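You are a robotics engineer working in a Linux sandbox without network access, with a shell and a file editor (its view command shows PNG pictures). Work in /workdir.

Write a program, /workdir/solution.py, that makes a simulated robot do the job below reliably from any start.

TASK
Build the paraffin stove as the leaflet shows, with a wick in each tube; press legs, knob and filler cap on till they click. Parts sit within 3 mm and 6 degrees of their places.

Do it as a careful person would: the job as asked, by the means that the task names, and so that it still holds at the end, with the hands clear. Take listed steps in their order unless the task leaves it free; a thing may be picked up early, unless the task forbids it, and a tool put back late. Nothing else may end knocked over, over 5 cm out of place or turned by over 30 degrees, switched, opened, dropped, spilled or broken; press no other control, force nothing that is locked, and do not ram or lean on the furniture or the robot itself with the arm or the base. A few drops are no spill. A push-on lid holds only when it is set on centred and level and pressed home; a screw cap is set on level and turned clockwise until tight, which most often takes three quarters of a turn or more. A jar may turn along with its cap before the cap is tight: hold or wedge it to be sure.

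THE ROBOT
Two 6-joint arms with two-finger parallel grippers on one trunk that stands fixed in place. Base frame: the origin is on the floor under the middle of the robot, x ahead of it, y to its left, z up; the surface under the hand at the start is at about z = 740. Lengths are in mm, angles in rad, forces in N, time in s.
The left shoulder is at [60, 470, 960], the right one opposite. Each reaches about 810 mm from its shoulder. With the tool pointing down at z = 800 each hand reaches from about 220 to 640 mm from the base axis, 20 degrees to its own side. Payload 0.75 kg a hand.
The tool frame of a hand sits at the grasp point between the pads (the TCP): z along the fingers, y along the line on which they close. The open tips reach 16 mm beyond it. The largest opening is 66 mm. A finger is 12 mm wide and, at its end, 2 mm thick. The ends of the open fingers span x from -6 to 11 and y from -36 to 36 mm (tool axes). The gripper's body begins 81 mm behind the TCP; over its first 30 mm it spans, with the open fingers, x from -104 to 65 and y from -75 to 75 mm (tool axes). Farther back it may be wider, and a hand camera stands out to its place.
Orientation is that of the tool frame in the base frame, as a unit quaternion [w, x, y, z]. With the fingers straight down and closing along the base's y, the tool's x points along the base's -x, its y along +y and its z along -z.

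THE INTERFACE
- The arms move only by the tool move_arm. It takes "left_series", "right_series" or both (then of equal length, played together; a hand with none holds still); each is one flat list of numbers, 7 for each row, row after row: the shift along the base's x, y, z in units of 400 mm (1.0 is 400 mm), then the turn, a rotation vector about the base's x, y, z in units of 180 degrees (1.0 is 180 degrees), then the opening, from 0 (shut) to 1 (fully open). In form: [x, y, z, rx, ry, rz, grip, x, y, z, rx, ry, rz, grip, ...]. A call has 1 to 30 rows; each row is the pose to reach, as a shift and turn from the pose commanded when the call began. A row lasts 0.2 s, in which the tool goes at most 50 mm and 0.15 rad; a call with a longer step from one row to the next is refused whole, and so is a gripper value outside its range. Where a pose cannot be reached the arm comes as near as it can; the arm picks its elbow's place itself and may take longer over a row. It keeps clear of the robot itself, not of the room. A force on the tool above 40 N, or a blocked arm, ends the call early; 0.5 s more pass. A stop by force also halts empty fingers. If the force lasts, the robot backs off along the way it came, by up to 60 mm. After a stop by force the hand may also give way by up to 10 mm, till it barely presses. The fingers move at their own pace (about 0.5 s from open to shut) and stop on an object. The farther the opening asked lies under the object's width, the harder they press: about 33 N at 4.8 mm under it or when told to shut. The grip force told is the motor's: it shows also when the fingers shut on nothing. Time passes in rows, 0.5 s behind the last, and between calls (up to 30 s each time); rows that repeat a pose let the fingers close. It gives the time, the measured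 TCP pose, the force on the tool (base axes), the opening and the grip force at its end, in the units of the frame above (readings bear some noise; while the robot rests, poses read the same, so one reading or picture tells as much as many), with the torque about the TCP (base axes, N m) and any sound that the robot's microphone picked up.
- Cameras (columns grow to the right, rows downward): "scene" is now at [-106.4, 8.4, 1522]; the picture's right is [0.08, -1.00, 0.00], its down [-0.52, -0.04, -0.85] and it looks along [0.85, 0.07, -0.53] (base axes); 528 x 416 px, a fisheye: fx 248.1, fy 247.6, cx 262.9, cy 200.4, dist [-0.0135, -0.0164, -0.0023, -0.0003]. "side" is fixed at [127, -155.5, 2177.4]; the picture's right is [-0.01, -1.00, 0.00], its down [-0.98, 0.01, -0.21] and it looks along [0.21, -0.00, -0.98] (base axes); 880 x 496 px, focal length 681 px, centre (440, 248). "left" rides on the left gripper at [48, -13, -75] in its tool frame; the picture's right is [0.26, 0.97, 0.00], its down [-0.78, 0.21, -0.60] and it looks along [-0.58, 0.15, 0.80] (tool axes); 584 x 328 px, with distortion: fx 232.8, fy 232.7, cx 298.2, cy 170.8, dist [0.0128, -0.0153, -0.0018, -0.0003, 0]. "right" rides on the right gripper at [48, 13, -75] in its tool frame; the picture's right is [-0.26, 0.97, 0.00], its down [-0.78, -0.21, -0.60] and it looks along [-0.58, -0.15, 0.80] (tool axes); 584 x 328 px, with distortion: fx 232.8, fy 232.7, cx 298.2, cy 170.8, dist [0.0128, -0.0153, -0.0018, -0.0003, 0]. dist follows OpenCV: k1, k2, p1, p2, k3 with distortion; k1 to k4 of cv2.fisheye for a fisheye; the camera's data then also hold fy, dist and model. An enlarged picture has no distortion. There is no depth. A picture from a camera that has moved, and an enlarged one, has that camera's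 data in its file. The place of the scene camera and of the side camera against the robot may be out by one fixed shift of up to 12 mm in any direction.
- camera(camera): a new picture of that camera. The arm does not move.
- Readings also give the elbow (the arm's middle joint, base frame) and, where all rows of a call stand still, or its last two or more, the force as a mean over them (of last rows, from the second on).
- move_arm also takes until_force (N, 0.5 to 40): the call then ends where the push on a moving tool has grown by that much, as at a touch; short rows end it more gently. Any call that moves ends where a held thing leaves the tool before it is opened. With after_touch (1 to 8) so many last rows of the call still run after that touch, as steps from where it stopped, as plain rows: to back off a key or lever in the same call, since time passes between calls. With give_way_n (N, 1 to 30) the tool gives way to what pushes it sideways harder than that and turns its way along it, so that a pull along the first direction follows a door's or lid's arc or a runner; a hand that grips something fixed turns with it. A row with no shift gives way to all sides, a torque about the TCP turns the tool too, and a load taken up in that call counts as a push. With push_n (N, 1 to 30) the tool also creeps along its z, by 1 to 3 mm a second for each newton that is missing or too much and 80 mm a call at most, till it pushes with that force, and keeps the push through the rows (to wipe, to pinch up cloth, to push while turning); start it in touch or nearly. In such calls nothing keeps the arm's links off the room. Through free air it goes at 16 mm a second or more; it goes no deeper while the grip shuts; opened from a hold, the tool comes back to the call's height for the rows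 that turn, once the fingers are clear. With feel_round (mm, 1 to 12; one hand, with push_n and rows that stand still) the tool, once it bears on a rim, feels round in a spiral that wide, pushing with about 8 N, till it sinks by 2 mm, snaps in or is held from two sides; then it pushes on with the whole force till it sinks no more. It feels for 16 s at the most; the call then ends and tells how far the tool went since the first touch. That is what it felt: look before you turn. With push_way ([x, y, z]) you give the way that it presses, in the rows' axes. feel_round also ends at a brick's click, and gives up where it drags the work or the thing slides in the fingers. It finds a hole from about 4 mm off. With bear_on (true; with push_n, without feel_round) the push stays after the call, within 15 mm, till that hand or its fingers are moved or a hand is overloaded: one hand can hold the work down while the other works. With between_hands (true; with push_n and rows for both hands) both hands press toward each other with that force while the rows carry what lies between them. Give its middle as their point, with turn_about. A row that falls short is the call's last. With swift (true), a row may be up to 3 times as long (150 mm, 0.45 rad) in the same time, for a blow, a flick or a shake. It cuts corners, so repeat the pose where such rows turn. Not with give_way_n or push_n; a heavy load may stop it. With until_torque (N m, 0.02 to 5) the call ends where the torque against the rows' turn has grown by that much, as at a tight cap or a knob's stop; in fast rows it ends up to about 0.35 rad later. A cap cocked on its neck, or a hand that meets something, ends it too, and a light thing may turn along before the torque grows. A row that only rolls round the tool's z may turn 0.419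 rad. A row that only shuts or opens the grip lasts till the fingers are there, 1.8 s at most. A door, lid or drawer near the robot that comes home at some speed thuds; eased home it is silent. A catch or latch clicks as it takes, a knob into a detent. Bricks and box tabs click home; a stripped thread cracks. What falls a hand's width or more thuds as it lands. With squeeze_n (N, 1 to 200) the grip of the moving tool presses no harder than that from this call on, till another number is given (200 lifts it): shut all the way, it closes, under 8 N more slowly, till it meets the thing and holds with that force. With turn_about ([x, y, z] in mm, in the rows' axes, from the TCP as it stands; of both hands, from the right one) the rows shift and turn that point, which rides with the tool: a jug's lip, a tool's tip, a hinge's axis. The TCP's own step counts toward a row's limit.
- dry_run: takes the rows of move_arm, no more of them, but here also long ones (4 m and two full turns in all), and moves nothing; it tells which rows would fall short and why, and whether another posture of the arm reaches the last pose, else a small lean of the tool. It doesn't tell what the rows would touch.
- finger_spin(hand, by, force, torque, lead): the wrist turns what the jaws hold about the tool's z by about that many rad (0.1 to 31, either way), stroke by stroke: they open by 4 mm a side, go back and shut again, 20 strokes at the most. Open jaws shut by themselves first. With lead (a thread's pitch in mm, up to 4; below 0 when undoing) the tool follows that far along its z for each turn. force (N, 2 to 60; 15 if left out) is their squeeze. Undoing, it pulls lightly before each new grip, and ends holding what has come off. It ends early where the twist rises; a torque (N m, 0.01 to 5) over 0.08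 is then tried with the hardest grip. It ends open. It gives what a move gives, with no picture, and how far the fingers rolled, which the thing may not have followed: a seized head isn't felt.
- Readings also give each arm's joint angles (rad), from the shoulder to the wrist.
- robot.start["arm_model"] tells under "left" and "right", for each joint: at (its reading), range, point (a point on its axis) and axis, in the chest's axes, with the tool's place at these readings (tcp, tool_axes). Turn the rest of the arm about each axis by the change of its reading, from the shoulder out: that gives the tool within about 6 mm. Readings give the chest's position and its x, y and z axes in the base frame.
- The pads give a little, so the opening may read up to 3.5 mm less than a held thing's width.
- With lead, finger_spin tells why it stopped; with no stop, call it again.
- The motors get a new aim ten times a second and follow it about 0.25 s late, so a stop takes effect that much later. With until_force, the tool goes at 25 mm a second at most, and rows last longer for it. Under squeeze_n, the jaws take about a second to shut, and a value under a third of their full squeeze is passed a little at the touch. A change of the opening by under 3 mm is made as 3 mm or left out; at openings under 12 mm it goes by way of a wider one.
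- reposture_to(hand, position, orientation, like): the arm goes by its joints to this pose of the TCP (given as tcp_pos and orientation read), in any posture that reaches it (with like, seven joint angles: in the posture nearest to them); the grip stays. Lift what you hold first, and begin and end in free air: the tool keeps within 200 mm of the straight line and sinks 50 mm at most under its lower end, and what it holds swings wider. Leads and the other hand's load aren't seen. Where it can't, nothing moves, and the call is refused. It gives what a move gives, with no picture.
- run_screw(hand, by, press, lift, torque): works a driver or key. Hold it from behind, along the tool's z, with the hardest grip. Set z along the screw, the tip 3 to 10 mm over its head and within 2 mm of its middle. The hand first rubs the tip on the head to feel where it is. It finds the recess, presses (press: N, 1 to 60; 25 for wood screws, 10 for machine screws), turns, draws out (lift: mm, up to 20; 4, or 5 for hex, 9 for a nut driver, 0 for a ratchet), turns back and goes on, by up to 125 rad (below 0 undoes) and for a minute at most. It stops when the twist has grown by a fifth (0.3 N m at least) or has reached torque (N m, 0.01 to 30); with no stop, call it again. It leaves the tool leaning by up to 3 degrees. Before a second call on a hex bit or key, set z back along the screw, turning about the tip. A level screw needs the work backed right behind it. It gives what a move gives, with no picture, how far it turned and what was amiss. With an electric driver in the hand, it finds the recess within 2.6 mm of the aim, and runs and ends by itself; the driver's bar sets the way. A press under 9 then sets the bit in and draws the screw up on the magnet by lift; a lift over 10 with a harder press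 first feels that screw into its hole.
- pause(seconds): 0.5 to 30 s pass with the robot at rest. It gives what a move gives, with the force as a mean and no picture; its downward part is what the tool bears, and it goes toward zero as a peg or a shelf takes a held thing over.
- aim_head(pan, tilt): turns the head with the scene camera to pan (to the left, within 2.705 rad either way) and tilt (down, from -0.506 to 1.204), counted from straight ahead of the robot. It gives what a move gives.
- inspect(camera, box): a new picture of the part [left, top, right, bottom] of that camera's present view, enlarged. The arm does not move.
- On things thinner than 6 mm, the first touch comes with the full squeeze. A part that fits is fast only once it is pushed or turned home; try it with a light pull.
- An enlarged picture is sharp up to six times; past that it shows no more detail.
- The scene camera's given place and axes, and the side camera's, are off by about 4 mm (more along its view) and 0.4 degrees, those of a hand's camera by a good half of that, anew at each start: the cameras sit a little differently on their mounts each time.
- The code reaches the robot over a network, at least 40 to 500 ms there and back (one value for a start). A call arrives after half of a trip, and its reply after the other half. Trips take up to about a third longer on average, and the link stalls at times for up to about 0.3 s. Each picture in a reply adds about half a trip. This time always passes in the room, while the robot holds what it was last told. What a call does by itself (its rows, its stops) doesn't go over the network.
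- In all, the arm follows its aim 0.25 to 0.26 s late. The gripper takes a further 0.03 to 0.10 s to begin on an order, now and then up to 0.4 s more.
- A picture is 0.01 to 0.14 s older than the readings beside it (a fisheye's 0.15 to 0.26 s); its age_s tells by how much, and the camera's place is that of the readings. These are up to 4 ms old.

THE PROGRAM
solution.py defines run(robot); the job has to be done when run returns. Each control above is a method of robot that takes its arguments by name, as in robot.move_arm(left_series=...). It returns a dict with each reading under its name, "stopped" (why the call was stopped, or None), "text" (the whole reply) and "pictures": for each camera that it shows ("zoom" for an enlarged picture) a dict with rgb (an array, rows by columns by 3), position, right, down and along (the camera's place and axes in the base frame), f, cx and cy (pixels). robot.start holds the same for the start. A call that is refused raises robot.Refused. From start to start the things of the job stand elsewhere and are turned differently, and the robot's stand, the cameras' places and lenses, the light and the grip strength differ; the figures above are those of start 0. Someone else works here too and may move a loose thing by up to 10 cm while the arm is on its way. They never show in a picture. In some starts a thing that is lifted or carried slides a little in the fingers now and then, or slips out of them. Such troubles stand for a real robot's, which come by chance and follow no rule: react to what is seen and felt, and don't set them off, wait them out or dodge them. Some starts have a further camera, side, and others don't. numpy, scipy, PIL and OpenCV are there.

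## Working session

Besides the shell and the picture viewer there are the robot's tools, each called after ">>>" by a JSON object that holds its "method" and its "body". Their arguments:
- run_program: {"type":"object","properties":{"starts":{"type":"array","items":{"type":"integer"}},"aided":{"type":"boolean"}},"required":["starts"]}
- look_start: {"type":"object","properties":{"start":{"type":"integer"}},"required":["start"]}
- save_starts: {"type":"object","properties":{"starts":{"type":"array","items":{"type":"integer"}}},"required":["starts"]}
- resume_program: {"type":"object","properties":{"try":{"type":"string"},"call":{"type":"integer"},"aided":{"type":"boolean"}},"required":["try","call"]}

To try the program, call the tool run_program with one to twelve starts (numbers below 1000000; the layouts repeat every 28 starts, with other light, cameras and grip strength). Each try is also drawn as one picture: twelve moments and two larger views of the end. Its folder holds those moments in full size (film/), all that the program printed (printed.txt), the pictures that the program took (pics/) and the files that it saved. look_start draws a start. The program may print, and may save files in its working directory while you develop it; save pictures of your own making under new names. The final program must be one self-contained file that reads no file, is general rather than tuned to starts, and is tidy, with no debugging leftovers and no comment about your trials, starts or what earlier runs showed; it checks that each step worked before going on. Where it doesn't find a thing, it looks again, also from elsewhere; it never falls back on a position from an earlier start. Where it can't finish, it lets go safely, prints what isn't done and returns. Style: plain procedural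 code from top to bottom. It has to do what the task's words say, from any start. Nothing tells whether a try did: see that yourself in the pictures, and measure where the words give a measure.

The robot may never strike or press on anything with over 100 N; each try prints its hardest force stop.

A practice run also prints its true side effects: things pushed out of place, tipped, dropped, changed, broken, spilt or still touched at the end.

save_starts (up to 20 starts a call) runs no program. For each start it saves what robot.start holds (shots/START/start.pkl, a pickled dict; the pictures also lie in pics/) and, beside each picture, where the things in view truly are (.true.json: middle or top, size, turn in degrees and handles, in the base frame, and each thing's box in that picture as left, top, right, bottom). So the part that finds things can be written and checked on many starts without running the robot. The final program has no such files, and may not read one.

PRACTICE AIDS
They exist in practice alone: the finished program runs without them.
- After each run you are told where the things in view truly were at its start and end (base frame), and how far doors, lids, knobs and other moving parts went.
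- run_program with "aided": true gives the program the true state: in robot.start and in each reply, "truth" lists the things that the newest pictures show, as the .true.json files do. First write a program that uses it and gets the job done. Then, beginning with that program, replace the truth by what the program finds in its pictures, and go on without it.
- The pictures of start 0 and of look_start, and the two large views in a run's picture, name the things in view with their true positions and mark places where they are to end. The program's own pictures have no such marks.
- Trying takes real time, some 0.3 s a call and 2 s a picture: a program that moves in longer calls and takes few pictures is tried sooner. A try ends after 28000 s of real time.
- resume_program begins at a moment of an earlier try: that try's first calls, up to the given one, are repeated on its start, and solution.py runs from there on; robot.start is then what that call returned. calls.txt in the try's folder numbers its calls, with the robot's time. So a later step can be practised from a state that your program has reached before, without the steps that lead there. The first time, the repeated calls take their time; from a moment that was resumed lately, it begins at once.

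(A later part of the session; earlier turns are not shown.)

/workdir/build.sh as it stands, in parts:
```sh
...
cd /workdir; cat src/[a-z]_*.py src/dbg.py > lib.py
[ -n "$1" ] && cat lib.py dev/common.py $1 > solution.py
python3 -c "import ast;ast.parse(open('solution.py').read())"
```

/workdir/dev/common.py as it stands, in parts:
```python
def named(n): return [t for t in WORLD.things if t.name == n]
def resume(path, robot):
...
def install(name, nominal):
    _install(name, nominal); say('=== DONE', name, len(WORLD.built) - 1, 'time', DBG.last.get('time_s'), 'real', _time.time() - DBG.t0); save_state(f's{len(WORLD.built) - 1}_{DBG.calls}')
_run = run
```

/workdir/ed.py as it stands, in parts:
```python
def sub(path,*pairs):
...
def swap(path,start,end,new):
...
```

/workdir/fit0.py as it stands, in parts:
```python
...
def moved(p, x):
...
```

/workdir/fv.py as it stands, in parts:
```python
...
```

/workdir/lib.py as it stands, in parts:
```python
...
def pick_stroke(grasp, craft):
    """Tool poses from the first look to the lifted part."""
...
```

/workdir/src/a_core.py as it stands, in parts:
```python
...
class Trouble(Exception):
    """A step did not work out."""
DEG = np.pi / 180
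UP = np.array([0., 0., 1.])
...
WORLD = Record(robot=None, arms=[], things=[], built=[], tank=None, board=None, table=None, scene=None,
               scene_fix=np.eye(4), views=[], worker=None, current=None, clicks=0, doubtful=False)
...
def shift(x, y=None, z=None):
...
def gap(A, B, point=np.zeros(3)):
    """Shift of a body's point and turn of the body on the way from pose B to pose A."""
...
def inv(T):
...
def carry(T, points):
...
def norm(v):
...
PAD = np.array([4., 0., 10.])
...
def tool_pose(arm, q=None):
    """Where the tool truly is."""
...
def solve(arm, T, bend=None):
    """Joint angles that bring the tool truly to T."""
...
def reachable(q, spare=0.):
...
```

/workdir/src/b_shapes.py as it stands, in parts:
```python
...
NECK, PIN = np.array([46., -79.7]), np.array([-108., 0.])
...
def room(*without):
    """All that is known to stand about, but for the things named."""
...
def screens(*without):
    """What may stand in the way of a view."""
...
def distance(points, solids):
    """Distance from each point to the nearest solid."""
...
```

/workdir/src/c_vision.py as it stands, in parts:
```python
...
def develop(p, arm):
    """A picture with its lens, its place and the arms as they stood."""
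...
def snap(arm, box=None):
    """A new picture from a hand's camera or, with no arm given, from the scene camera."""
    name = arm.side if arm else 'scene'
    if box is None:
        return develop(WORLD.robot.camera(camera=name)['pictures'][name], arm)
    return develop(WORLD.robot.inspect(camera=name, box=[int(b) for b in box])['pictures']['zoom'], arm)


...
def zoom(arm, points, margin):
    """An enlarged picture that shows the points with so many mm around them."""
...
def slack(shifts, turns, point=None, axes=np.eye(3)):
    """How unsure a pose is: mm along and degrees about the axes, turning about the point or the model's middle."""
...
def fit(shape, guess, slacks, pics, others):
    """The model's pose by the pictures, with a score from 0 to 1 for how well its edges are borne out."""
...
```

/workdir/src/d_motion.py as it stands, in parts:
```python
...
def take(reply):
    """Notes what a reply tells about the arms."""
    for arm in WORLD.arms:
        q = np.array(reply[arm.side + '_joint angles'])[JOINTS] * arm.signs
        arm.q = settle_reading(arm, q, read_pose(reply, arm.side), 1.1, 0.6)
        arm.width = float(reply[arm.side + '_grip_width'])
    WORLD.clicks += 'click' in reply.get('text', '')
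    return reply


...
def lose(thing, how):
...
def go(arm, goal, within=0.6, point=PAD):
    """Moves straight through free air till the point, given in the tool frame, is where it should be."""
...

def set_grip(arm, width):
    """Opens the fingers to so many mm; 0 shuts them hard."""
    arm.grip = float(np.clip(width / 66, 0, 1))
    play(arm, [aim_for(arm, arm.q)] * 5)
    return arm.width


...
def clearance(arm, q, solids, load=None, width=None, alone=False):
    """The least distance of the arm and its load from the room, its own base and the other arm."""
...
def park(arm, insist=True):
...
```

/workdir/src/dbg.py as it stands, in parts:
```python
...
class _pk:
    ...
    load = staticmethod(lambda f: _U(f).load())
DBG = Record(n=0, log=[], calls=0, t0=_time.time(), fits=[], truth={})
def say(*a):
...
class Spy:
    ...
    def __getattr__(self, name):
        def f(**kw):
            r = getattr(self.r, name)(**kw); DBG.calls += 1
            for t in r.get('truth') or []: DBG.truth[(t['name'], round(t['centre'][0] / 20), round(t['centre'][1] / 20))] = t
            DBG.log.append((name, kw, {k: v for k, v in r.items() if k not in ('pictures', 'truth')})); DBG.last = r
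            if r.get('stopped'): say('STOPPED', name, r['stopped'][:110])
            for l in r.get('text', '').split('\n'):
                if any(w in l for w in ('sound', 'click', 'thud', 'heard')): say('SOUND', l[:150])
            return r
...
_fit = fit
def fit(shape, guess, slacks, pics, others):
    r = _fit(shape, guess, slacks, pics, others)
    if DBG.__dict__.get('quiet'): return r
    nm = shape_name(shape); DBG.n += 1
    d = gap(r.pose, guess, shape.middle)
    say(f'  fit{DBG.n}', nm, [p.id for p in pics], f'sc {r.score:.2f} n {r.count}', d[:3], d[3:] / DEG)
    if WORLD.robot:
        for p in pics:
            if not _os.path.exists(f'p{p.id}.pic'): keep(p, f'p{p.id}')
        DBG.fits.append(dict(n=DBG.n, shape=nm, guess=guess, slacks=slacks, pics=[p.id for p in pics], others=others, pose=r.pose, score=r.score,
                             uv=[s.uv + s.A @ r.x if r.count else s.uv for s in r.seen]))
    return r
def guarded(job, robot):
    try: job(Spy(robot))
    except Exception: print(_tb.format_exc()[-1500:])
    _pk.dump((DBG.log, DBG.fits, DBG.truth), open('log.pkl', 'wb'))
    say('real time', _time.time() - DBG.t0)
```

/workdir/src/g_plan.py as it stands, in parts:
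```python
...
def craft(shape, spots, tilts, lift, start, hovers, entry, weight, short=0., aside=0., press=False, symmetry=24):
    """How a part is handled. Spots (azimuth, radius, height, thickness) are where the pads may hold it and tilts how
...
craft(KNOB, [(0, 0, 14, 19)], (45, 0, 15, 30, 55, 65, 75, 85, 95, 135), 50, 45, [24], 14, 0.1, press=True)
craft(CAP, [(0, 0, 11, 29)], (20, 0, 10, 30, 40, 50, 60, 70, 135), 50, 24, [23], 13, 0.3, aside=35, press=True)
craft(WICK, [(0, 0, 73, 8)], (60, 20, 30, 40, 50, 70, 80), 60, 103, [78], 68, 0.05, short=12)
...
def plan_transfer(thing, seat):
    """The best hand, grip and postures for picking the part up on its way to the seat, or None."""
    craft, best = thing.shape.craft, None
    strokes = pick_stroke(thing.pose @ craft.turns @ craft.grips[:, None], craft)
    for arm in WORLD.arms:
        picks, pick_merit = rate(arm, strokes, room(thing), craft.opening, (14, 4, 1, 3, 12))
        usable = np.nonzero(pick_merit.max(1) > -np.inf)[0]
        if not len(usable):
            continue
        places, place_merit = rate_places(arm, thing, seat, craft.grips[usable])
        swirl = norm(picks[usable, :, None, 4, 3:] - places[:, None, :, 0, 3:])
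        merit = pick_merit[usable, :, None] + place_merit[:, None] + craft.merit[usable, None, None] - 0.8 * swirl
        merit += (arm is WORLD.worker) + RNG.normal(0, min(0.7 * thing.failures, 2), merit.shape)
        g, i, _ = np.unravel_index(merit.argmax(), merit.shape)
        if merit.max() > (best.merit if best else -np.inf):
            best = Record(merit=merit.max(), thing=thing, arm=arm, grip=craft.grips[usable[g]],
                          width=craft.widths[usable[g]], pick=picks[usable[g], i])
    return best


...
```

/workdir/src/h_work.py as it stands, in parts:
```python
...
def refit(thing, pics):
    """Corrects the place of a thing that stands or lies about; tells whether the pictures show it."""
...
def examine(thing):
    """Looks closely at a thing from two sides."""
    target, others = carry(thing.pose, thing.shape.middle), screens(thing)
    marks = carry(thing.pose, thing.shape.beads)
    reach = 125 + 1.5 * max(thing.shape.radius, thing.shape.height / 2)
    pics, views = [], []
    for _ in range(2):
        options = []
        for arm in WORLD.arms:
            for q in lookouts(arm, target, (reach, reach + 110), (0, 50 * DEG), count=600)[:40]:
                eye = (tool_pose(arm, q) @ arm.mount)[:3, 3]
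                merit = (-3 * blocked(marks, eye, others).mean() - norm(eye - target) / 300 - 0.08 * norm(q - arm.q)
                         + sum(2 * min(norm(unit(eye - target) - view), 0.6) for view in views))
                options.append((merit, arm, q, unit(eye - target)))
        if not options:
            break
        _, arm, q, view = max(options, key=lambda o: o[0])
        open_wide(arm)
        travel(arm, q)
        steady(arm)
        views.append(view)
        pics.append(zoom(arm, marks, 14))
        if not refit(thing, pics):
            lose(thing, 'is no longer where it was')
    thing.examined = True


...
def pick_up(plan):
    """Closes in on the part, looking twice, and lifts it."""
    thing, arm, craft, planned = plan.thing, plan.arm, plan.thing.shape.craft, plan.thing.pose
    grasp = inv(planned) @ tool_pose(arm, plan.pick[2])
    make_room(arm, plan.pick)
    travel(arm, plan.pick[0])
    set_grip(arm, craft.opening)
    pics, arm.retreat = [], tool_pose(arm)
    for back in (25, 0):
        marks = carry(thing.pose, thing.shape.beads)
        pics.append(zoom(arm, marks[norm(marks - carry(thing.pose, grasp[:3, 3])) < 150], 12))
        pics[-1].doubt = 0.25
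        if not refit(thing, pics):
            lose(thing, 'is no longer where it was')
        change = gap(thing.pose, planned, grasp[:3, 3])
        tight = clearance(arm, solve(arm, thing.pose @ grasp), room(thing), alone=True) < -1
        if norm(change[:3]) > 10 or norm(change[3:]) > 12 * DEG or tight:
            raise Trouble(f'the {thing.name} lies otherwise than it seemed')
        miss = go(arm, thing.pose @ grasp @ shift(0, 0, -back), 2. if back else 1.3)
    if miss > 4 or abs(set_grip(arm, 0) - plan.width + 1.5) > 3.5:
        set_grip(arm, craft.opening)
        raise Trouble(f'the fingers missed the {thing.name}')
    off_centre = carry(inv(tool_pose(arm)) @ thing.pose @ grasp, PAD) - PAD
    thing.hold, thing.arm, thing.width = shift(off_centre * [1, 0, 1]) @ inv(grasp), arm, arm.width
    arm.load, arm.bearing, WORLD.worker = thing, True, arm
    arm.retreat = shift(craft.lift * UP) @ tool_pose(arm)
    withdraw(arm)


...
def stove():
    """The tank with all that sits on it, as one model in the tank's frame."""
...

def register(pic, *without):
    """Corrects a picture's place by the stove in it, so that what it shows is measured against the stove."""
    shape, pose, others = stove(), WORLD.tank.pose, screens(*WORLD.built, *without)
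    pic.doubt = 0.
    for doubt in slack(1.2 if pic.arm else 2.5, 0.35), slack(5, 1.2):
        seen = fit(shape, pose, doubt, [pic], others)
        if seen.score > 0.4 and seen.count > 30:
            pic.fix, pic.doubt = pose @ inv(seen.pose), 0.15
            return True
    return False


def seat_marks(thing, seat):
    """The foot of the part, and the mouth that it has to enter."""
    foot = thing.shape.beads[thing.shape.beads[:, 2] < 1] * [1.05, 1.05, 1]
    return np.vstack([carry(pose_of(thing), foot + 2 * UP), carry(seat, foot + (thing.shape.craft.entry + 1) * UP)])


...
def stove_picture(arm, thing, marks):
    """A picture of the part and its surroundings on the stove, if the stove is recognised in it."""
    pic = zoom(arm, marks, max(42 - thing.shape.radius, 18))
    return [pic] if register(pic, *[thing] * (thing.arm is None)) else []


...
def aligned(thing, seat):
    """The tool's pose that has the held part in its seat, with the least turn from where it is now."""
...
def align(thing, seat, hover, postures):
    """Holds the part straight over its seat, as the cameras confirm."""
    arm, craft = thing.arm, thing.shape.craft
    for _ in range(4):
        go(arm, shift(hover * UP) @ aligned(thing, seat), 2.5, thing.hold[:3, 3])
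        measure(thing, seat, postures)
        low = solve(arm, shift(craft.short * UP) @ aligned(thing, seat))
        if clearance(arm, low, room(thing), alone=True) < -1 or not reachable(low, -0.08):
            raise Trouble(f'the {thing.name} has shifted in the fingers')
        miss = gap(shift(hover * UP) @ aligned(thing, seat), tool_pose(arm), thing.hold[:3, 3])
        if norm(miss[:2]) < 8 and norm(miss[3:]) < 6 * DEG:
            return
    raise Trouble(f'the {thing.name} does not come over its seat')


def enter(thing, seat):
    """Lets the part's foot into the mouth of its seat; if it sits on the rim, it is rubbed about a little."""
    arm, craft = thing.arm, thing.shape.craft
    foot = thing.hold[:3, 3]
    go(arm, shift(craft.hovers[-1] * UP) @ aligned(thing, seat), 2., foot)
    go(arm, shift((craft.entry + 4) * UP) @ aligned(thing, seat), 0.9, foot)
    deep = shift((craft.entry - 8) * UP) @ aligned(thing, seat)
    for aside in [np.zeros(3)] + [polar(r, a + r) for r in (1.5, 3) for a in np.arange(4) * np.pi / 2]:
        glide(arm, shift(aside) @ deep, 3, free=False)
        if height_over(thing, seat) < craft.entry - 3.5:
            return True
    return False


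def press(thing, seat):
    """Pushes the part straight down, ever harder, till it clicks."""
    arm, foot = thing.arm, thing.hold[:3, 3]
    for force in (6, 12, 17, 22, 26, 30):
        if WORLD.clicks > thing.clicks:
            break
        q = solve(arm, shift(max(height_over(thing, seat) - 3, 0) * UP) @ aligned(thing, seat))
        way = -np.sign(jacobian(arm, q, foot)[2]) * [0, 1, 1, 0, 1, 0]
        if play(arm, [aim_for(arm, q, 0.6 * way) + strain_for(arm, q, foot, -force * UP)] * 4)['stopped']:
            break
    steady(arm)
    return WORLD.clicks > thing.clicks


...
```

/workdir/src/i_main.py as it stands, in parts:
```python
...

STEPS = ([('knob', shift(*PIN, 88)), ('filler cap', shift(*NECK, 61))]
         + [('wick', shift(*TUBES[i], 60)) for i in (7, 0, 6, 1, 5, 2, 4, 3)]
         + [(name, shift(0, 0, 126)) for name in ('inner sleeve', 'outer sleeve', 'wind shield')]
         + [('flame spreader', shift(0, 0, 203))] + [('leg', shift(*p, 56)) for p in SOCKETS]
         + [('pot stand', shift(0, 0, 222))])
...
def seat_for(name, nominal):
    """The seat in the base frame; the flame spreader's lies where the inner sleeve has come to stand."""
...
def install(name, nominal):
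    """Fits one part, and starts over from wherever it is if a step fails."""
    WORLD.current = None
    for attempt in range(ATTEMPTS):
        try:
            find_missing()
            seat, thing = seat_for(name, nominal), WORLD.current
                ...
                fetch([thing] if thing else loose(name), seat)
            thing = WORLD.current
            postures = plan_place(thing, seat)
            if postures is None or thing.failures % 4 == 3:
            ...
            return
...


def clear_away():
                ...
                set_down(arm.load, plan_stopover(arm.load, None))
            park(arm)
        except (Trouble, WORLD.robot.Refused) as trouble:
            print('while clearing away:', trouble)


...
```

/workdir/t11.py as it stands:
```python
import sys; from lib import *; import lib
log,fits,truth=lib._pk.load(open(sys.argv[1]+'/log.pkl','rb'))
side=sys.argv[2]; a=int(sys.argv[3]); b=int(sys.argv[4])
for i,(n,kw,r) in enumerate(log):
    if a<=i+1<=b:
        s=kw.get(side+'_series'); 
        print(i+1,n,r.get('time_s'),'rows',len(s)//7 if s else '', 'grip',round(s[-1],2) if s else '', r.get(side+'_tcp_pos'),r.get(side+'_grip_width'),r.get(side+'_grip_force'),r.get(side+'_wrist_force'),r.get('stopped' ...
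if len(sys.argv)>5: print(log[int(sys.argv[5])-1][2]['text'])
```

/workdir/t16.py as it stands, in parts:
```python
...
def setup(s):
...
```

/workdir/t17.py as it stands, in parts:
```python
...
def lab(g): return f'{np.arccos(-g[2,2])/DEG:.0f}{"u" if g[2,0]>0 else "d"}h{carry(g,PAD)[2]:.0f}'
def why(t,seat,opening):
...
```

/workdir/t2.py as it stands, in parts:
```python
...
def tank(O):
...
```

>>> {"method": "resume_program", "body": {"try": "runs/013_start11", "call": 123}}

```text
start 11: the program ran to its end; ended at 381 s after 126 calls; force stops 1, the hardest at 40 N; side effects: none; picture: runs/018_start11/film.png
truly, at the start (base frame, mm): stove tank middle [480.0, -20.0, 819.0], turned -90.0 degrees; glass fibre wick middle [318.0, 315.0, 793.0], turned -90.0 degrees; glass fibre wick middle [318.0, 279.0, 793.0], turned -90.0 degrees; glass fibre wick middle [318.0, 243.0, 793.0], turned -90.0 degrees; glass fibre wick middle [318.0, 207.0, 793.0], turned -90.0 degrees; glass fibre wick middle [363.0, 315.0, 793.0], turned -90.0 degrees; glass fibre wick middle [363.0, 279.0, 793.0], turned -90.0 degrees; glass fibre wick middle [363.0, 243.0, 793.0], turned -90.0 degrees; glass fibre wick middle [363.0, 207.0, 793.0], turned -90.0 degrees; inner sleeve middle [413.0, -195.0, 794.0], turned -90.0 degrees; outer sleeve middle [323.0, -374.0, 797.0], turned -140.0 degrees; wind shield middle [582.0, -323.0, 798.0], turned -105.0 degrees; flame spreader middle [310.0, -219.0, 766.0], turned -168.0 degrees; pot stand middle [508.0, 235.0, 775.0], turned -90.0 degrees; stove leg middle [318.0, 155.0, 840.0], turned -90.0 degrees; stove leg middle [318.0, 115.0, 840.0], turned -90.0 degrees
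truly, at the end (base frame, mm): stove tank middle [479.0, -20.0, 819.0], turned -90.0 degrees; glass fibre wick middle [318.0, 315.0, 793.0], turned -90.0 degrees; glass fibre wick middle [318.0, 279.0, 793.0], turned -90.0 degrees; glass fibre wick middle [318.0, 243.0, 793.0], turned -90.0 degrees; glass fibre wick middle [318.0, 207.0, 793.0], turned -90.0 degrees; glass fibre wick middle [363.0, 315.0, 793.0], turned -90.0 degrees; glass fibre wick middle [363.0, 279.0, 793.0], turned -90.0 degrees; glass fibre wick middle [363.0, 243.0, 793.0], turned -90.0 degrees; glass fibre wick middle [363.0, 207.0, 793.0], turned -90.0 degrees; inner sleeve middle [413.0, -195.0, 794.0], turned -90.0 degrees; outer sleeve middle [323.0, -374.0, 797.0], turned -140.0 degrees; wind shield middle [582.0, -323.0, 798.0], turned -105.0 degrees; flame spreader middle [310.0, -219.0, 766.0], turned -168.0 degrees; pot stand middle [508.0, 235.0, 775.0], turned -90.0 degrees; stove leg middle [318.0, 155.0, 840.0], turned -90.0 degrees; stove leg middle [318.0, 115.0, 840.0], turned -90.0 degrees
  0.31]
[56] === DONE knob 1 time None real 124.64
[56] state s1_56
[63]   fit15 CAP [63] sc 0.84 n 121 [-1.89 -0.51  3.54] [-1.35  1.4   0.04]
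[65]   fit16 CAP [63, 65] sc 0.84 n 245 [-0.02  0.07 -0.29] [-0.22 -0.08  0.01]
[68] pick_up filler cap right -6.8 t0d h11 width 27.6 [0.7, -0.3, -0.5]
[75] set_down filler cap [ 472.33 -240.79  751.04] [0. 0. 1.]
[80]   fit17 CAP [80] sc 0.52 n 60 [ 1.87 -1.87 -3.32] [ 2.15 -1.78 -0.  ]
[80]   fit18 CAP [80] sc 0.45 n 39 [ 2.93 -2.59 -5.99] [ 0.83 -2.01 -0.01]
[82]   fit19 CAP [80, 82] sc 0.51 n 61 [ 0.29 -0.24 -0.42] [-0.15  0.31  0.01]
[82]   fit20 CAP [80, 82] sc 0.48 n 40 [ 2.25 -1.63 -4.32] [-1.72  1.36  0.  ]
[90] pick_up filler cap right -11.3 t20d h11 width 26.9 [5.6, 4.2, 0.4]
[98]   fit21 STOVE [98] sc 0.67 n 34 [-0.08  0.52  0.34] [-0.12 -0.19 -0.1 ]
[104]   fit22 STOVE [104] sc 0.75 n 103 [-0.51  1.08 -0.31] [-0.04 -0.15 -0.04]
[104]   fit23 CAP [98, 104] sc 0.68 n 131 [ 1.22 -2.71  4.5 ] [-0.5   1.63  0.1 ]
[104] measure [ 0.52 -3.52 25.76] [1.62 0.72]
[112] enter True [-0.6  -0.27  6.93] [0.1  0.06] [-14.0, -9.4, -2.2]
[116] SOUND heard: snap
[118] STOPPED move_arm stopped in row 3 (right hand): the force on the tool passed its limit at 40 N (the readings are from after the
[120] press False [-0.86 -0.35  0.5 ] [-0.03 -0.02]
[123]   fit24 STOVE [123] sc 0.87 n 84 [-1.55  1.09 -0.99] [0.2  1.11 0.26]
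[124]   fit25 STOVE [124] sc 0.37 n 62 [-1.61 -3.04 -1.18] [ 0.09 -0.09 -0.6 ]
[124]   fit26 STOVE [124] sc 0.38 n 62 [-2.11 -3.73 -0.4 ] [-0.02 -0.31 -0.63]
[125]   fit27 STOVE [125] sc 0.67 n 583 [-1.6   0.17  0.32] [-0.1   0.04 -0.35]
[125]   fit28 CAP [123, 125] sc 0.74 n 111 [-1.28 -0.34  3.52] [-0.14 -0.82  0.  ]
[125] seated False filler cap [-1.17 -0.36  3.52] [-0.82  0.14]
trying again: the filler cap does not sit right
Traceback (most recent call last):
  File "solution.py", line 1766, in guarded
    try: job(Spy(robot))
         ~~~^^^^^^^^^^^^
  File "solution.py", line 1801, in job
    for step in STEPS[:3]: install(*step)
                           ~~~~~~~^^^^^^^
  File "solution.py", line 1796, in install
    _install(name, nominal); say('=== DONE', name, len(WORLD.built) - 1, 'time', DBG.last.get('time_s'), 'real', _time.time() - DBG.t0); save_state(f's{len(WORLD.built) - 1}_{DBG.calls}')
    ~~~~~~~~^^^^^^^^^^^^^^^
  File "solution.py", line 1663, in install
    raise Trouble(f'the {name} could not be fitted')
<run_path>.Trouble: the filler cap could not be fitted

[125] real time 308.54
```

```bash
cd /workdir; cat $(ls -d runs/*/ | tail -1)printed.txt | cut -c1-170
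```

```text
[5]   fit1 KNOB [5] sc 0.79 n 113 [0.47 0.27 3.99] [-0.63 -6.81 -0.55]
[5]   fit2 KNOB [5] sc 0.56 n 125 [1.42 0.21 4.68] [ -1.27 -15.3   -0.14]
[10]   fit3 KNOB [5, 10] sc 0.81 n 255 [-0.05  0.01  0.37] [-0.04 -0.48  0.27]
[10]   fit4 KNOB [5, 10] sc 0.59 n 255 [ 2.89 -0.26  0.26] [-0.05 -0.52  0.21]
[16]   fit5 KNOB [16] sc 0.79 n 129 [ 0.05  0.22 -0.09] [-0.03 -0.31  0.05]
[16]   fit6 KNOB [16] sc 0.56 n 119 [-0.13  0.45 -4.96] [ 1.17 13.42  1.59]
[18]   fit7 KNOB [16, 18] sc 0.77 n 262 [-0.16 -0.01  0.08] [-0.   -0.02  0.01]
[18]   fit8 KNOB [16, 18] sc 0.55 n 229 [ 1.89 -0.02 -3.23] [-0.63 -7.38 -0.64]
[22] pick_up knob right -8.1 t85d h14 width 17.8 [1.3, 1.6, -2.0]
[29]   fit9 STOVE [29] sc 0.64 n 166 [-0.06  0.71  0.63] [0.02 0.03 0.02]
[34]   fit10 STOVE [34] sc 0.69 n 90 [-0.25  0.32  0.36] [ 0.08  0.02 -0.08]
[34]   fit11 KNOB [29, 34] sc 0.73 n 150 [-0.64 -1.36 -1.86] [ 0.23 -0.42  0.01]
[34] measure [-0.76 -0.78 22.2 ] [-0.31 -0.13]
[44] enter True [-0.07  0.76  6.53] [-0.2   0.03] [1.4, 2.6, -4.0]
[48] SOUND heard: snap
[52] press False [-0.61  0.54 -3.2 ] [0.4  0.68]
[55]   fit12 STOVE [55] sc 0.48 n 97 [-0.34 -0.51 -0.56] [0.12 0.04 0.1 ]
[56]   fit13 STOVE [56] sc 0.58 n 150 [-0.53  1.17  0.67] [-0.02 -0.08  0.06]
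[56]   fit14 KNOB [55, 56] sc 0.71 n 176 [-0.75 -0.12  0.31] [-0.31 -0.02  0.  ]
[56] seated True knob [-0.75 -0.18  0.31] [-0.02  0.31]
[56] === DONE knob 1 time None real 124.64
[56] state s1_56
[63]   fit15 CAP [63] sc 0.84 n 121 [-1.89 -0.51  3.54] [-1.35  1.4   0.04]
[65]   fit16 CAP [63, 65] sc 0.84 n 245 [-0.02  0.07 -0.29] [-0.22 -0.08  0.01]
[68] pick_up filler cap right -6.8 t0d h11 width 27.6 [0.7, -0.3, -0.5]
[75] set_down filler cap [ 472.33 -240.79  751.04] [0. 0. 1.]
[80]   fit17 CAP [80] sc 0.52 n 60 [ 1.87 -1.87 -3.32] [ 2.15 -1.78 -0.  ]
[80]   fit18 CAP [80] sc 0.45 n 39 [ 2.93 -2.59 -5.99] [ 0.83 -2.01 -0.01]
[82]   fit19 CAP [80, 82] sc 0.51 n 61 [ 0.29 -0.24 -0.42] [-0.15  0.31  0.01]
[82]   fit20 CAP [80, 82] sc 0.48 n 40 [ 2.25 -1.63 -4.32] [-1.72  1.36  0.  ]
[90] pick_up filler cap right -11.3 t20d h11 width 26.9 [5.6, 4.2, 0.4]
[98]   fit21 STOVE [98] sc 0.67 n 34 [-0.08  0.52  0.34] [-0.12 -0.19 -0.1 ]
[104]   fit22 STOVE [104] sc 0.75 n 103 [-0.51  1.08 -0.31] [-0.04 -0.15 -0.04]
[104]   fit23 CAP [98, 104] sc 0.68 n 131 [ 1.22 -2.71  4.5 ] [-0.5   1.63  0.1 ]
[104] measure [ 0.52 -3.52 25.76] [1.62 0.72]
[112] enter True [-0.6  -0.27  6.93] [0.1  0.06] [-14.0, -9.4, -2.2]
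[116] SOUND heard: snap
[118] STOPPED move_arm stopped in row 3 (right hand): the force on the tool passed its limit at 40 N (the readings are from after the
[120] press False [-0.86 -0.35  0.5 ] [-0.03 -0.02]
[123]   fit24 STOVE [123] sc 0.87 n 84 [-1.55  1.09 -0.99] [0.2  1.11 0.26]
[124]   fit25 STOVE [124] sc 0.37 n 62 [-1.61 -3.04 -1.18] [ 0.09 -0.09 -0.6 ]
[124]   fit26 STOVE [124] sc 0.38 n 62 [-2.11 -3.73 -0.4 ] [-0.02 -0.31 -0.63]
[125]   fit27 STOVE [125] sc 0.67 n 583 [-1.6   0.17  0.32] [-0.1   0.04 -0.35]
[125]   fit28 CAP [123, 125] sc 0.74 n 111 [-1.28 -0.34  3.52] [-0.14 -0.82  0.  ]
[125] seated False filler cap [-1.17 -0.36  3.52] [-0.82  0.14]
trying again: the filler cap does not sit right
Traceback (most recent call last):
  File "solution.py", line 1766, in guarded
    try: job(Spy(robot))
         ~~~^^^^^^^^^^^^
  File "solution.py", line 1801, in job
    for step in STEPS[:3]: install(*step)
                           ~~~~~~~^^^^^^^
  File "solution.py", line 1796, in install
    _install(name, nominal); say('=== DONE', name, len(WORLD.built) - 1, 'time', DBG.last.get('time_s'), 'real', _time.time() - DBG.t0); save_state(f's{len(WORLD.built) -
    ~~~~~~~~^^^^^^^^^^^^^^^
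  File "solution.py", line 1663, in install
    raise Trouble(f'the {name} could not be fitted')
<run_path>.Trouble: the filler cap could not be fitted

[125] real time 308.54
```

```bash
cd /workdir; python3 fv.py runs/018_start11 3 0.85 19 23 28 14 25; python3 t11.py runs/018_start11 right 104 122 | cut -c1-150
```

```text
104 inspect None rows  grip  None None None None None
105 move_arm 353.8 rows 3 grip 0.0 [527.3, -92.0, 854.8] 26.9 32.5 [-8.8, -6.6, -2.2] None
106 move_arm 355.1 rows 3 grip 0.0 [525.8, -93.0, 842.7] 26.9 32.5 [0.6, -0.8, -1.8] None
107 move_arm 356.5 rows 3 grip 0.0 [528.2, -91.7, 850.5] 26.9 32.9 [-11.2, -7.1, -2.1] None
108 move_arm 357.9 rows 3 grip 0.0 [527.1, -93.1, 845.2] 26.9 32.0 [-7.4, -5.9, -2.4] None
109 move_arm 359.2 rows 3 grip 0.0 [529.7, -90.7, 852.1] 26.9 32.7 [10.0, 6.5, 1.4] None
110 move_arm 360.6 rows 3 grip 0.0 [529.0, -91.5, 850.6] 26.9 32.5 [14.1, 9.4, 0.8] None
111 move_arm 362.0 rows 3 grip 0.0 [527.2, -92.6, 848.0] 26.9 33.0 [0.7, -0.2, -0.4] None
112 move_arm 364.1 rows 6 grip 0.0 [526.7, -92.0, 838.0] 26.9 32.4 [-14.0, -9.4, -2.2] None
113 move_arm 365.7 rows 4 grip 0.0 [526.6, -91.9, 832.6] 26.9 32.4 [-6.2, -3.3, 0.5] None
114 move_arm 367.3 rows 4 grip 0.0 [526.5, -92.0, 832.3] 26.9 32.7 [1.9, 1.4, 10.1] None
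115 move_arm 368.9 rows 4 grip 0.0 [526.4, -92.1, 831.9] 26.9 32.3 [3.6, 3.0, 15.6] None
116 move_arm 370.4 rows 4 grip 0.0 [526.7, -92.1, 831.2] 27.3 33.0 [-0.6, 1.3, 19.5] None
117 move_arm 372.1 rows 4 grip 0.0 [526.8, -92.1, 831.0] 27.3 33.1 [9.7, 8.3, 27.4] None
118 move_arm 373.3 rows 4 grip 0.0 [526.5, -92.1, 831.5] 27.3 33.0 [1.2, 0.6, 3.7] stopped in row 3 (right hand): the force on the tool passed its lim
119 reposture_to 374.3 rows  grip  [526.4, -92.0, 831.6] 26.9 32.3 [6.8, 5.8, 0.5] None
120 move_arm 375.5 rows 2 grip 0.0 [526.4, -92.1, 831.6] 26.9 32.1 [8.1, 5.5, -0.4] None
121 move_arm 377.4 rows 5 grip 0.59 [526.6, -92.2, 832.0] 39.2 0.1 [4.2, 3.6, -1.2] None
122 move_arm 379.8 rows 8 grip 0.59 [530.9, -112.0, 887.0] 39.2 0.1 [-1.1, -1.3, -0.3] None
```

View /workdir/pics/a.png

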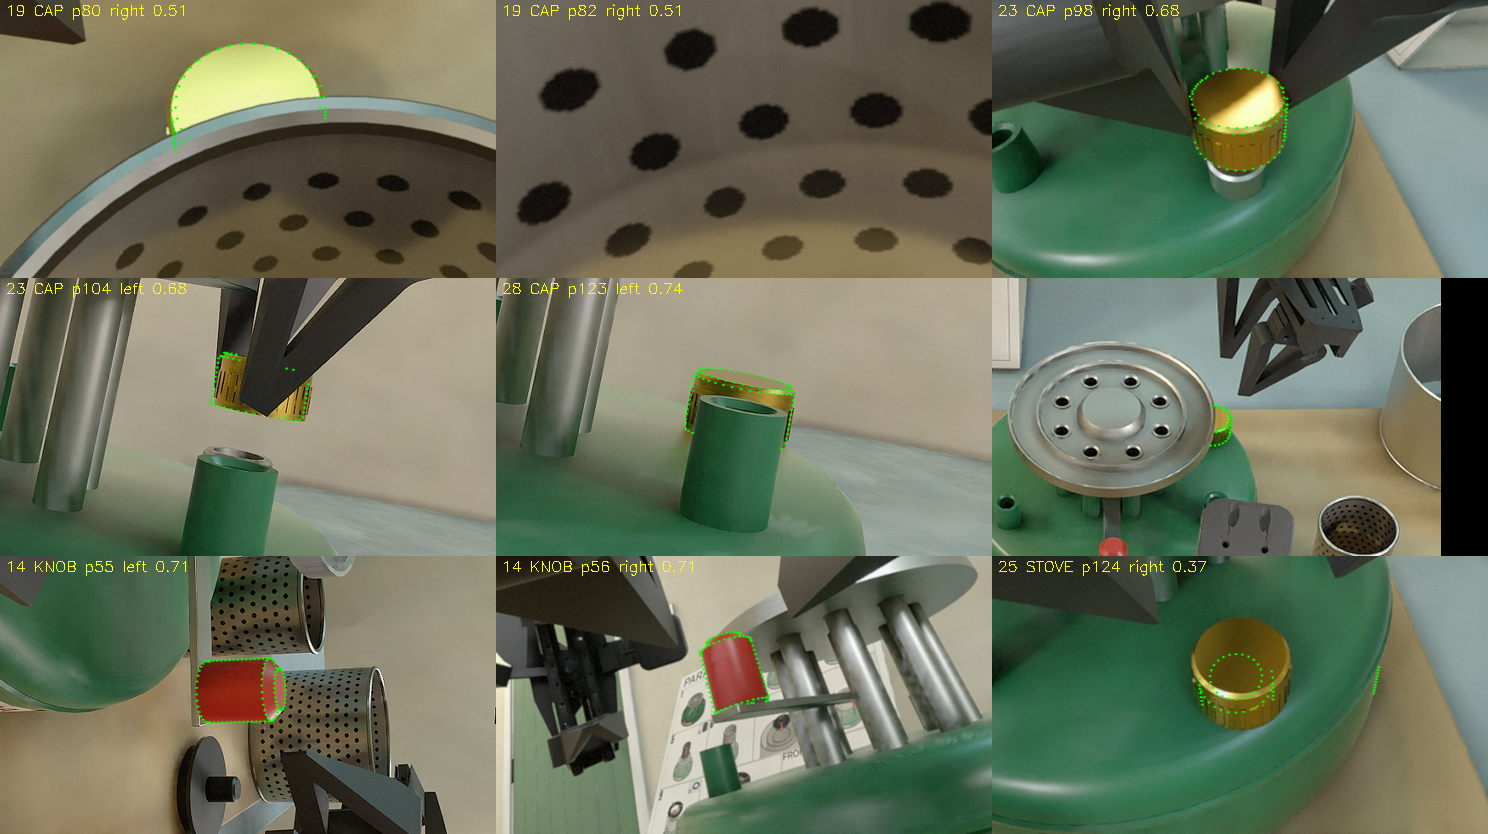

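```bash
cd /workdir; python3 - <<'E'
from ed import *
import re,glob
for f in glob.glob('src/*.py'):
    s=open(f).read(); s=re.sub(r'\bsnap\(','photograph(',s); open(f,'w').write(s)
sub('d_motion.py',"""    WORLD.clicks += 'click' in reply.get('text', '')
    return reply
""","""    return listen(reply)


def listen(reply):
    heard = [line for line in reply.get('text', '').splitlines() if line.startswith('heard')]
    WORLD.clicks += any('snap' in line or 'click' in line for line in heard)
    return reply
""")
swap('d_motion.py','def go(','def set_grip','''def go(arm, goal, within, point=PAD, free=True):
    """Moves straight till the point, given in the tool frame, is where it should be; its height matters less."""
    stops = 0
    for _ in range(5 if free else 3):
        miss = gap(goal, tool_pose(arm), point)
        if norm(miss[:3] * [1, 1, 0.5]) < within and norm(miss[3:]) < 0.015 * within or stops > 1:
            break
        stops += bool(glide(arm, goal, free=free)['stopped'])
    return norm(gap(goal, tool_pose(arm), point)[:3])


''')
sub('c_vision.py',"develop(WORLD.robot.camera(camera=name)['pictures'][name], arm)","develop(listen(WORLD.robot.camera(camera=name))['pictures'][name], arm)",
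"develop(WORLD.robot.inspect(camera=name, box=[int(b) for b in box])['pictures']['zoom'], arm)","develop(listen(WORLD.robot.inspect(camera=name, box=[int(b) for b in box]))['pictures']['zoom'], arm)")
sub('g_plan.py',"50, 24, [23], 13, 0.3, aside=35","50, 21, [19], 9.5, 0.3, aside=35",
"""        usable = np.nonzero(""","""        pads, lenses = carry(strokes[:, :, 2], PAD), carry(strokes[:, :, 1], arm.mount[:3, 3])
        view = distance(np.linspace(0.88 * pads + 0.12 * lenses, lenses, 14), screens(thing)).min(0)
        pick_merit -= np.repeat(np.interp(view, [3, 12], [7, 0]), 2, 1)
        usable = np.nonzero(""")
sub('h_work.py',"miss = go(arm, thing.pose @ grasp @ shift(0, 0, -back), 2. if back else 1.3)","miss = go(arm, thing.pose @ grasp @ shift(0, 0, -back), 3. if back else 1.5, free=back > 0)",
"def register(pic, *without):","def register(pic):","screens(*WORLD.built, *without)","screens(*WORLD.built)",
"register(pic, *[thing] * (thing.arm is None))","register(pic)",
"    go(arm, shift(craft.hovers[-1] * UP) @ aligned(thing, seat), 2., foot)\n    go(arm, shift((craft.entry + 4) * UP) @ aligned(thing, seat), 0.9, foot)",
"    go(arm, shift((craft.entry + 5) * UP) @ aligned(thing, seat), 1.2, foot)",
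"for force in (6, 12, 17, 22, 26, 30):","for force in (11, 16, 20, 24, 27, 30):",
"go(arm, shift(hover * UP) @ aligned(thing, seat), 2.5, thing.hold[:3, 3])","go(arm, shift(hover * UP) @ aligned(thing, seat), 3., thing.hold[:3, 3])",
"norm(miss[:2]) < 8 and norm(miss[3:]) < 6 * DEG","norm(miss[:2]) < 6 and norm(miss[3:]) < 6 * DEG",
'"""Looks closely at a thing from two sides."""','"""Looks closely at a thing, and from another side if it is not made out."""',
"""    pics, views = [], []
    for _ in range(2):""","""    views = []
    for _ in range(2):""",
"""        pics.append(zoom(arm, marks, 14))
        if not refit(thing, pics):
            lose(thing, 'is no longer where it was')
    thing.examined = True
""","""        thing.examined = refit(thing, [zoom(arm, marks, 14)])
        if thing.examined:
            return
    lose(thing, 'is no longer where it was')
""",
"def seat_marks(",'''def stove_view():
    corners = carry(WORLD.tank.pose, [[x, y, z] for x in (-100, 100) for y in (-100, 100) for z in (30, 200)])
    return zoom(None, corners, 10)


def align_scene():
    """Sets the scene camera's place right by the tank, so that it shows from now on whether the stove has moved."""
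    pic = stove_view()
    if register(pic):
        WORLD.scene_fix = pic.fix @ WORLD.scene_fix


def move_stove(pose):
    change = pose @ inv(WORLD.tank.pose)
    for part in WORLD.built:
        part.pose = change @ part.pose


def follow_stove():
    """Checks by the scene camera that the stove still stands where it did."""
    pic, pose = stove_view(), WORLD.tank.pose
    pic.doubt = 0.1
    for doubt in slack([1.5, 1.5, 0.01], [0.01, 0.01, 0.6]), slack([7, 7, 0.01], [0.01, 0.01, 3]):
        seen = fit(stove(), pose, doubt, [pic], screens(*WORLD.built))
        if seen.count < 120:
            return
        if seen.score > 0.42:
            return move_stove(seen.pose)
    WORLD.doubtful = True
    raise Trouble('the stove is no longer where it was')


def seat_marks(''')
sub('i_main.py',"[('knob', shift(*PIN, 88)), ('filler cap', shift(*NECK, 61))]","[('filler cap', shift(*NECK, 64.5)), ('knob', shift(*PIN, 88))]",
"""            thing = WORLD.current
            postures""","""            follow_stove()
            seat, thing = seat_for(name, nominal), WORLD.current
            postures""",
"""            park(arm)
        while steps""","""            park(arm)
        align_scene()
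        while steps""")
sub('dbg.py',"r = getattr(self.r, name)(**kw); DBG.calls += 1","t0 = _time.time(); r = getattr(self.r, name)(**kw); DBG.calls += 1; DBG.spent[name] = DBG.spent.get(name, 0) + _time.time() - t0; DBG.now = r.get('time_s', DBG.now)",
"fits=[], truth={})","fits=[], truth={}, spent={}, now=0, glides=[], fit_time=0)",
"    r = _fit(shape, guess, slacks, pics, others)\n","    t0 = _time.time(); r = _fit(shape, guess, slacks, pics, others); DBG.fit_time += _time.time() - t0\n",
"    say('real time', _time.time() - DBG.t0)","    _pk.dump(DBG.glides, open('glides.pkl', 'wb'))\n    say('real time', _time.time() - DBG.t0, {k: round(v) for k, v in DBG.spent.items()}, 'fits', DBG.fit_time)",
"print(_tb.format_exc()[-1500:])","print(_tb.format_exc()[-600:])")
s=open('dev/common.py').read().replace("DBG.last.get('time_s')","DBG.now").replace("_run = run\n","""_run = run
_glide = glide
def glide(arm, goal, pace=18., free=True):
    q0, drag, n0 = arm.q, arm.drag.copy(), DBG.calls; r = _glide(arm, goal, pace, free)
    DBG.glides.append(dict(call=DBG.calls, side=arm.side, q0=q0, goal=solve(arm, goal), q=arm.q, drag=drag, free=free, pace=pace, miss=gap(tool_pose(arm), goal, PAD), load=arm.load.name if arm.load else None,
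                           by=_sys._getframe(1).f_code.co_name + '<' + _sys._getframe(2).f_code.co_name, way=gap(goal, tool_pose(arm, q0), PAD)))
    return r
""")
open('dev/common.py','w').write(s)
E
cat > dev/e8.py <<'E'
ATTEMPTS = 2
def job(robot):
    resume('/workdir/runs/013_start11/found.state', robot)
    for a in WORLD.arms: park(a)
    align_scene()
    for step in STEPS[:5]: install(*step)
def run(robot): guarded(job, robot)
E
./build.sh dev/e8.py; python3 t11.py runs/018_start11 right 116 116 116 | grep -n -i heard
```

```text
25:heard: snap
```

>>> {"method": "resume_program", "body": {"try": "runs/013_start11", "call": 123}}

```text
start 11: the program ran to its end; ended at 241 s after 30 calls; force stops 0; side effects: none; picture: runs/019_start11/film.png
truly, at the start (base frame, mm): stove tank middle [480.0, -20.0, 819.0], turned -90.0 degrees; glass fibre wick middle [318.0, 315.0, 793.0], turned -90.0 degrees; glass fibre wick middle [318.0, 279.0, 793.0], turned -90.0 degrees; glass fibre wick middle [318.0, 243.0, 793.0], turned -90.0 degrees; glass fibre wick middle [318.0, 207.0, 793.0], turned -90.0 degrees; glass fibre wick middle [363.0, 315.0, 793.0], turned -90.0 degrees; glass fibre wick middle [363.0, 279.0, 793.0], turned -90.0 degrees; glass fibre wick middle [363.0, 243.0, 793.0], turned -90.0 degrees; glass fibre wick middle [363.0, 207.0, 793.0], turned -90.0 degrees; inner sleeve middle [413.0, -195.0, 794.0], turned -90.0 degrees; outer sleeve middle [323.0, -374.0, 797.0], turned -140.0 degrees; wind shield middle [582.0, -323.0, 798.0], turned -105.0 degrees; flame spreader middle [310.0, -219.0, 766.0], turned -168.0 degrees; pot stand middle [508.0, 235.0, 775.0], turned -90.0 degrees; stove leg middle [318.0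, 155.0, 840.0], turned -90.0 degrees; stove leg middle [318.0, 115.0, 840.0], turned -90.0 degrees
truly, at the end (base frame, mm): stove tank middle [480.0, -20.0, 819.0], turned -90.0 degrees; glass fibre wick middle [318.0, 315.0, 793.0], turned -90.0 degrees; glass fibre wick middle [318.0, 279.0, 793.0], turned -90.0 degrees; glass fibre wick middle [318.0, 243.0, 793.0], turned -90.0 degrees; glass fibre wick middle [318.0, 207.0, 793.0], turned -90.0 degrees; glass fibre wick middle [363.0, 315.0, 793.0], turned -90.0 degrees; glass fibre wick middle [363.0, 279.0, 793.0], turned -90.0 degrees; glass fibre wick middle [363.0, 243.0, 793.0], turned -90.0 degrees; glass fibre wick middle [363.0, 207.0, 793.0], turned -90.0 degrees; inner sleeve middle [413.0, -195.0, 794.0], turned -90.0 degrees; outer sleeve middle [323.0, -374.0, 797.0], turned -140.0 degrees; wind shield middle [582.0, -323.0, 798.0], turned -105.0 degrees; flame spreader middle [310.0, -219.0, 766.0], turned -168.0 degrees; pot stand middle [508.0, 235.0, 775.0], turned -90.0 degrees; stove leg middle [318.0, 155.0, 840.0], turned -90.0 degrees; stove leg middle [318.0, 115.0, 840.0], turned -90.0 degrees
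[4]   fit1 STOVE [4] sc 0.71 n 600 [ 0.02 -0.22 -0.33] [-0.22 -0.08 -0.12]
[10]   fit2 CAP [10] sc 0.77 n 120 [-1.74 -0.13  2.84] [-1.24 -1.19 -0.03]
[12]   fit3 CAP [10, 12] sc 0.80 n 242 [-0.1   0.05  0.12] [-0.35  0.5  -0.  ]
[15] pick_up filler cap right -8.3 t0d h11 width 27.6 [-0.5, -1.2, -2.7]
[16]   fit4 STOVE [16] sc 0.66 n 363 [-0.03  0.02 -0.  ] [0.   0.   0.02]
[23] set_down filler cap [ 551.1  -179.46  751.03] [0. 0. 1.]
[29]   fit5 CAP [29] sc 0.76 n 84 [-1.   -1.37  0.35] [-0.93 -0.45 -0.  ]
[29]   fit6 CAP [29] sc 0.84 n 45 [-1.27 -1.36 -0.52] [-0.31  2.75  0.01]
trying again: the filler cap lies otherwise than it seemed
n.py", line 1807, in guarded
    try: job(Spy(robot))
         ~~~^^^^^^^^^^^^
  File "solution.py", line 1851, in job
    for step in STEPS[:5]: install(*step)
                           ~~~~~~~^^^^^^^
  File "solution.py", line 1838, in install
    _install(name, nominal); say('=== DONE', name, len(WORLD.built) - 1, 'time', DBG.now, 'real', _time.time() - DBG.t0); save_state(f's{len(WORLD.built) - 1}_{DBG.calls}')
    ~~~~~~~~^^^^^^^^^^^^^^^
  File "solution.py", line 1703, in install
    raise Trouble(f'the {name} could not be fitted')
<run_path>.Trouble: the filler cap could not be fitted

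[30] real time 46.79 {'reposture_to': 20, 'inspect': 3, 'move_arm': 21} fits 0.85
```

```bash
cd /workdir; cat $(ls -d runs/*/ | tail -1)printed.txt | cut -c1-170 | grep -v "STOVE.*sc 0.[5-9]" | head -60
```

```text
[10]   fit2 CAP [10] sc 0.77 n 120 [-1.74 -0.13  2.84] [-1.24 -1.19 -0.03]
[12]   fit3 CAP [10, 12] sc 0.80 n 242 [-0.1   0.05  0.12] [-0.35  0.5  -0.  ]
[15] pick_up filler cap right -8.3 t0d h11 width 27.6 [-0.5, -1.2, -2.7]
[23] set_down filler cap [ 551.1  -179.46  751.03] [0. 0. 1.]
[29]   fit5 CAP [29] sc 0.76 n 84 [-1.   -1.37  0.35] [-0.93 -0.45 -0.  ]
[29]   fit6 CAP [29] sc 0.84 n 45 [-1.27 -1.36 -0.52] [-0.31  2.75  0.01]
trying again: the filler cap lies otherwise than it seemed
n.py", line 1807, in guarded
    try: job(Spy(robot))
         ~~~^^^^^^^^^^^^
  File "solution.py", line 1851, in job
    for step in STEPS[:5]: install(*step)
                           ~~~~~~~^^^^^^^
  File "solution.py", line 1838, in install
    _install(name, nominal); say('=== DONE', name, len(WORLD.built) - 1, 'time', DBG.now, 'real', _time.time() - DBG.t0); save_state(f's{len(WORLD.built) - 1}_{DBG.calls}
    ~~~~~~~~^^^^^^^^^^^^^^^
  File "solution.py", line 1703, in install
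    raise Trouble(f'the {name} could not be fitted')
<run_path>.Trouble: the filler cap could not be fitted

[30] real time 46.79 {'reposture_to': 20, 'inspect': 3, 'move_arm': 21} fits 0.85
```

```bash
cd /workdir; cat > t18.py <<'E'
from t17 import *
for s in (11,18,0):
    setup(s); T=WORLD.tank.pose
    why(named('filler cap')[0],T@shift(*NECK,64.5),39)
setup(11); t=named('filler cap')[0]; t.pose=shift(273.4,-26.5,751); c=t.shape.craft
for arm in WORLD.arms:
    S=pick_stroke(t.pose@c.turns@c.grips[:,None],c); q=np.stack([solve(arm,S,b) for b in (1,-1)],-3); ok=reachable(q,.04).all(-1); out=[]
    for g in range(len(c.grips)):
        if ok[g].any():
            cl=clearance(arm,q[g][ok[g]],room(t),width=44,alone=True); i=(cl-[14,4,1,3,12]).min(1).argmax()
            out.append(lab(c.grips[g])+':'+','.join(f'{v:.0f}' for v in cl[i]))
    print('pick',arm.side,out)
E
python3 t18.py
```

```text
filler cap left []
filler cap right ['20dh11:15,6,5,12,26 s576', '20uh11:15,10,9,16,25 s573', '10dh11:19,-4,-7,-2,4 s575', '10uh11:22,-4,-7,-1,10 s578', '30dh11:16,11,9,16,24 s566', '30uh11:23,7,7,16,28 s538', '40dh11:24,8,6,16,36 s526', '40uh11:20,11,7,15,35 s523', '50dh11:17,15,7,15,29 s554', '50uh11:17,2,-2,7,27 s446', '60dh11:19,9,6,14,30 s464', '60uh11:16,-3,-3,4,21 s429', '70dh11:22,16,7,14,16 s502', '70uh11:13,-4,-4,-3,0 s419']
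filler cap left []
filler cap right ['30dh11:16,-6,-9,-5,4 s584', '30uh11:18,-8,-8,0,13 s584', '40dh11:20,1,5,13,29 s580', '40uh11:20,4,7,16,28 s576', '50dh11:19,5,6,15,35 s561', '50uh11:1,2,-6,-7,19 s531', '60dh11:7,9,6,-2,9 s546', '60uh11:-7,-11,-14,-7,-5 s521', '70dh11:15,-6,-6,-4,6 s492', '70uh11:-5,-13,-7,-10,1 s511']
filler cap left []
filler cap right ['20dh11:15,6,5,12,26 s521', '20uh11:15,10,9,16,25 s521', '0dh11:25,6,-0,6,12 s531', '0uh11:25,6,-0,6,12 s531', '10dh11:19,7,5,10,21 s534', '10uh11:15,12,9,15,22 s535', '30dh11:16,11,9,16,24 s520', '30uh11:23,7,7,16,28 s492', '40dh11:24,8,6,16,36 s487', '40uh11:20,4,7,16,28 s451', '50dh11:17,15,7,15,29 s524', '50uh11:17,2,-2,7,24 s403', '60dh11:19,9,6,14,30 s434', '60uh11:16,-3,-3,4,10 s390', '70dh11:18,14,7,14,15 s431', '70uh11:9,-4,-4,-3,0 s384']
pick left ['20dh11:50,26,3,28,49', '20uh11:19,15,4,19,19', '0dh11:49,26,5,26,40', '0uh11:49,26,5,26,40', '10dh11:47,29,4,29,38', '10uh11:54,29,4,29,44', '30dh11:22,19,3,19,19', '30uh11:23,-9,-1,-0,16', '40dh11:7,11,3,19,19', '40uh11:-10,-17,-6,-6,-6', '50dh11:10,2,2,3,3', '50uh11:-9,-12,-7,-15,-7', '60dh11:-5,-12,-10,-12,-4', '60uh11:-6,-15,-19,-15,-9', '70dh11:-13,-12,-9,-5,-5', '70uh11:-19,-33,-41,-18,-10']
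pick right ['20dh11:47,28,3,28,49', '20uh11:19,15,4,19,19', '0dh11:43,30,5,30,41', '0uh11:49,26,5,26,40', '10dh11:47,29,4,29,38', '10uh11:54,29,4,29,44', '30dh11:30,14,3,12,28', '30uh11:51,25,3,25,40', '40dh11:17,11,3,19,19', '40uh11:35,22,3,28,40', '50dh11:38,19,2,27,40', '50uh11:23,5,-2,17,37', '60dh11:31,15,3,28,46', '60uh11:-3,-15,-19,-2,16', '70dh11:11,-1,-5,11,35', '70uh11:-17,-33,-41,-18,-3']
```

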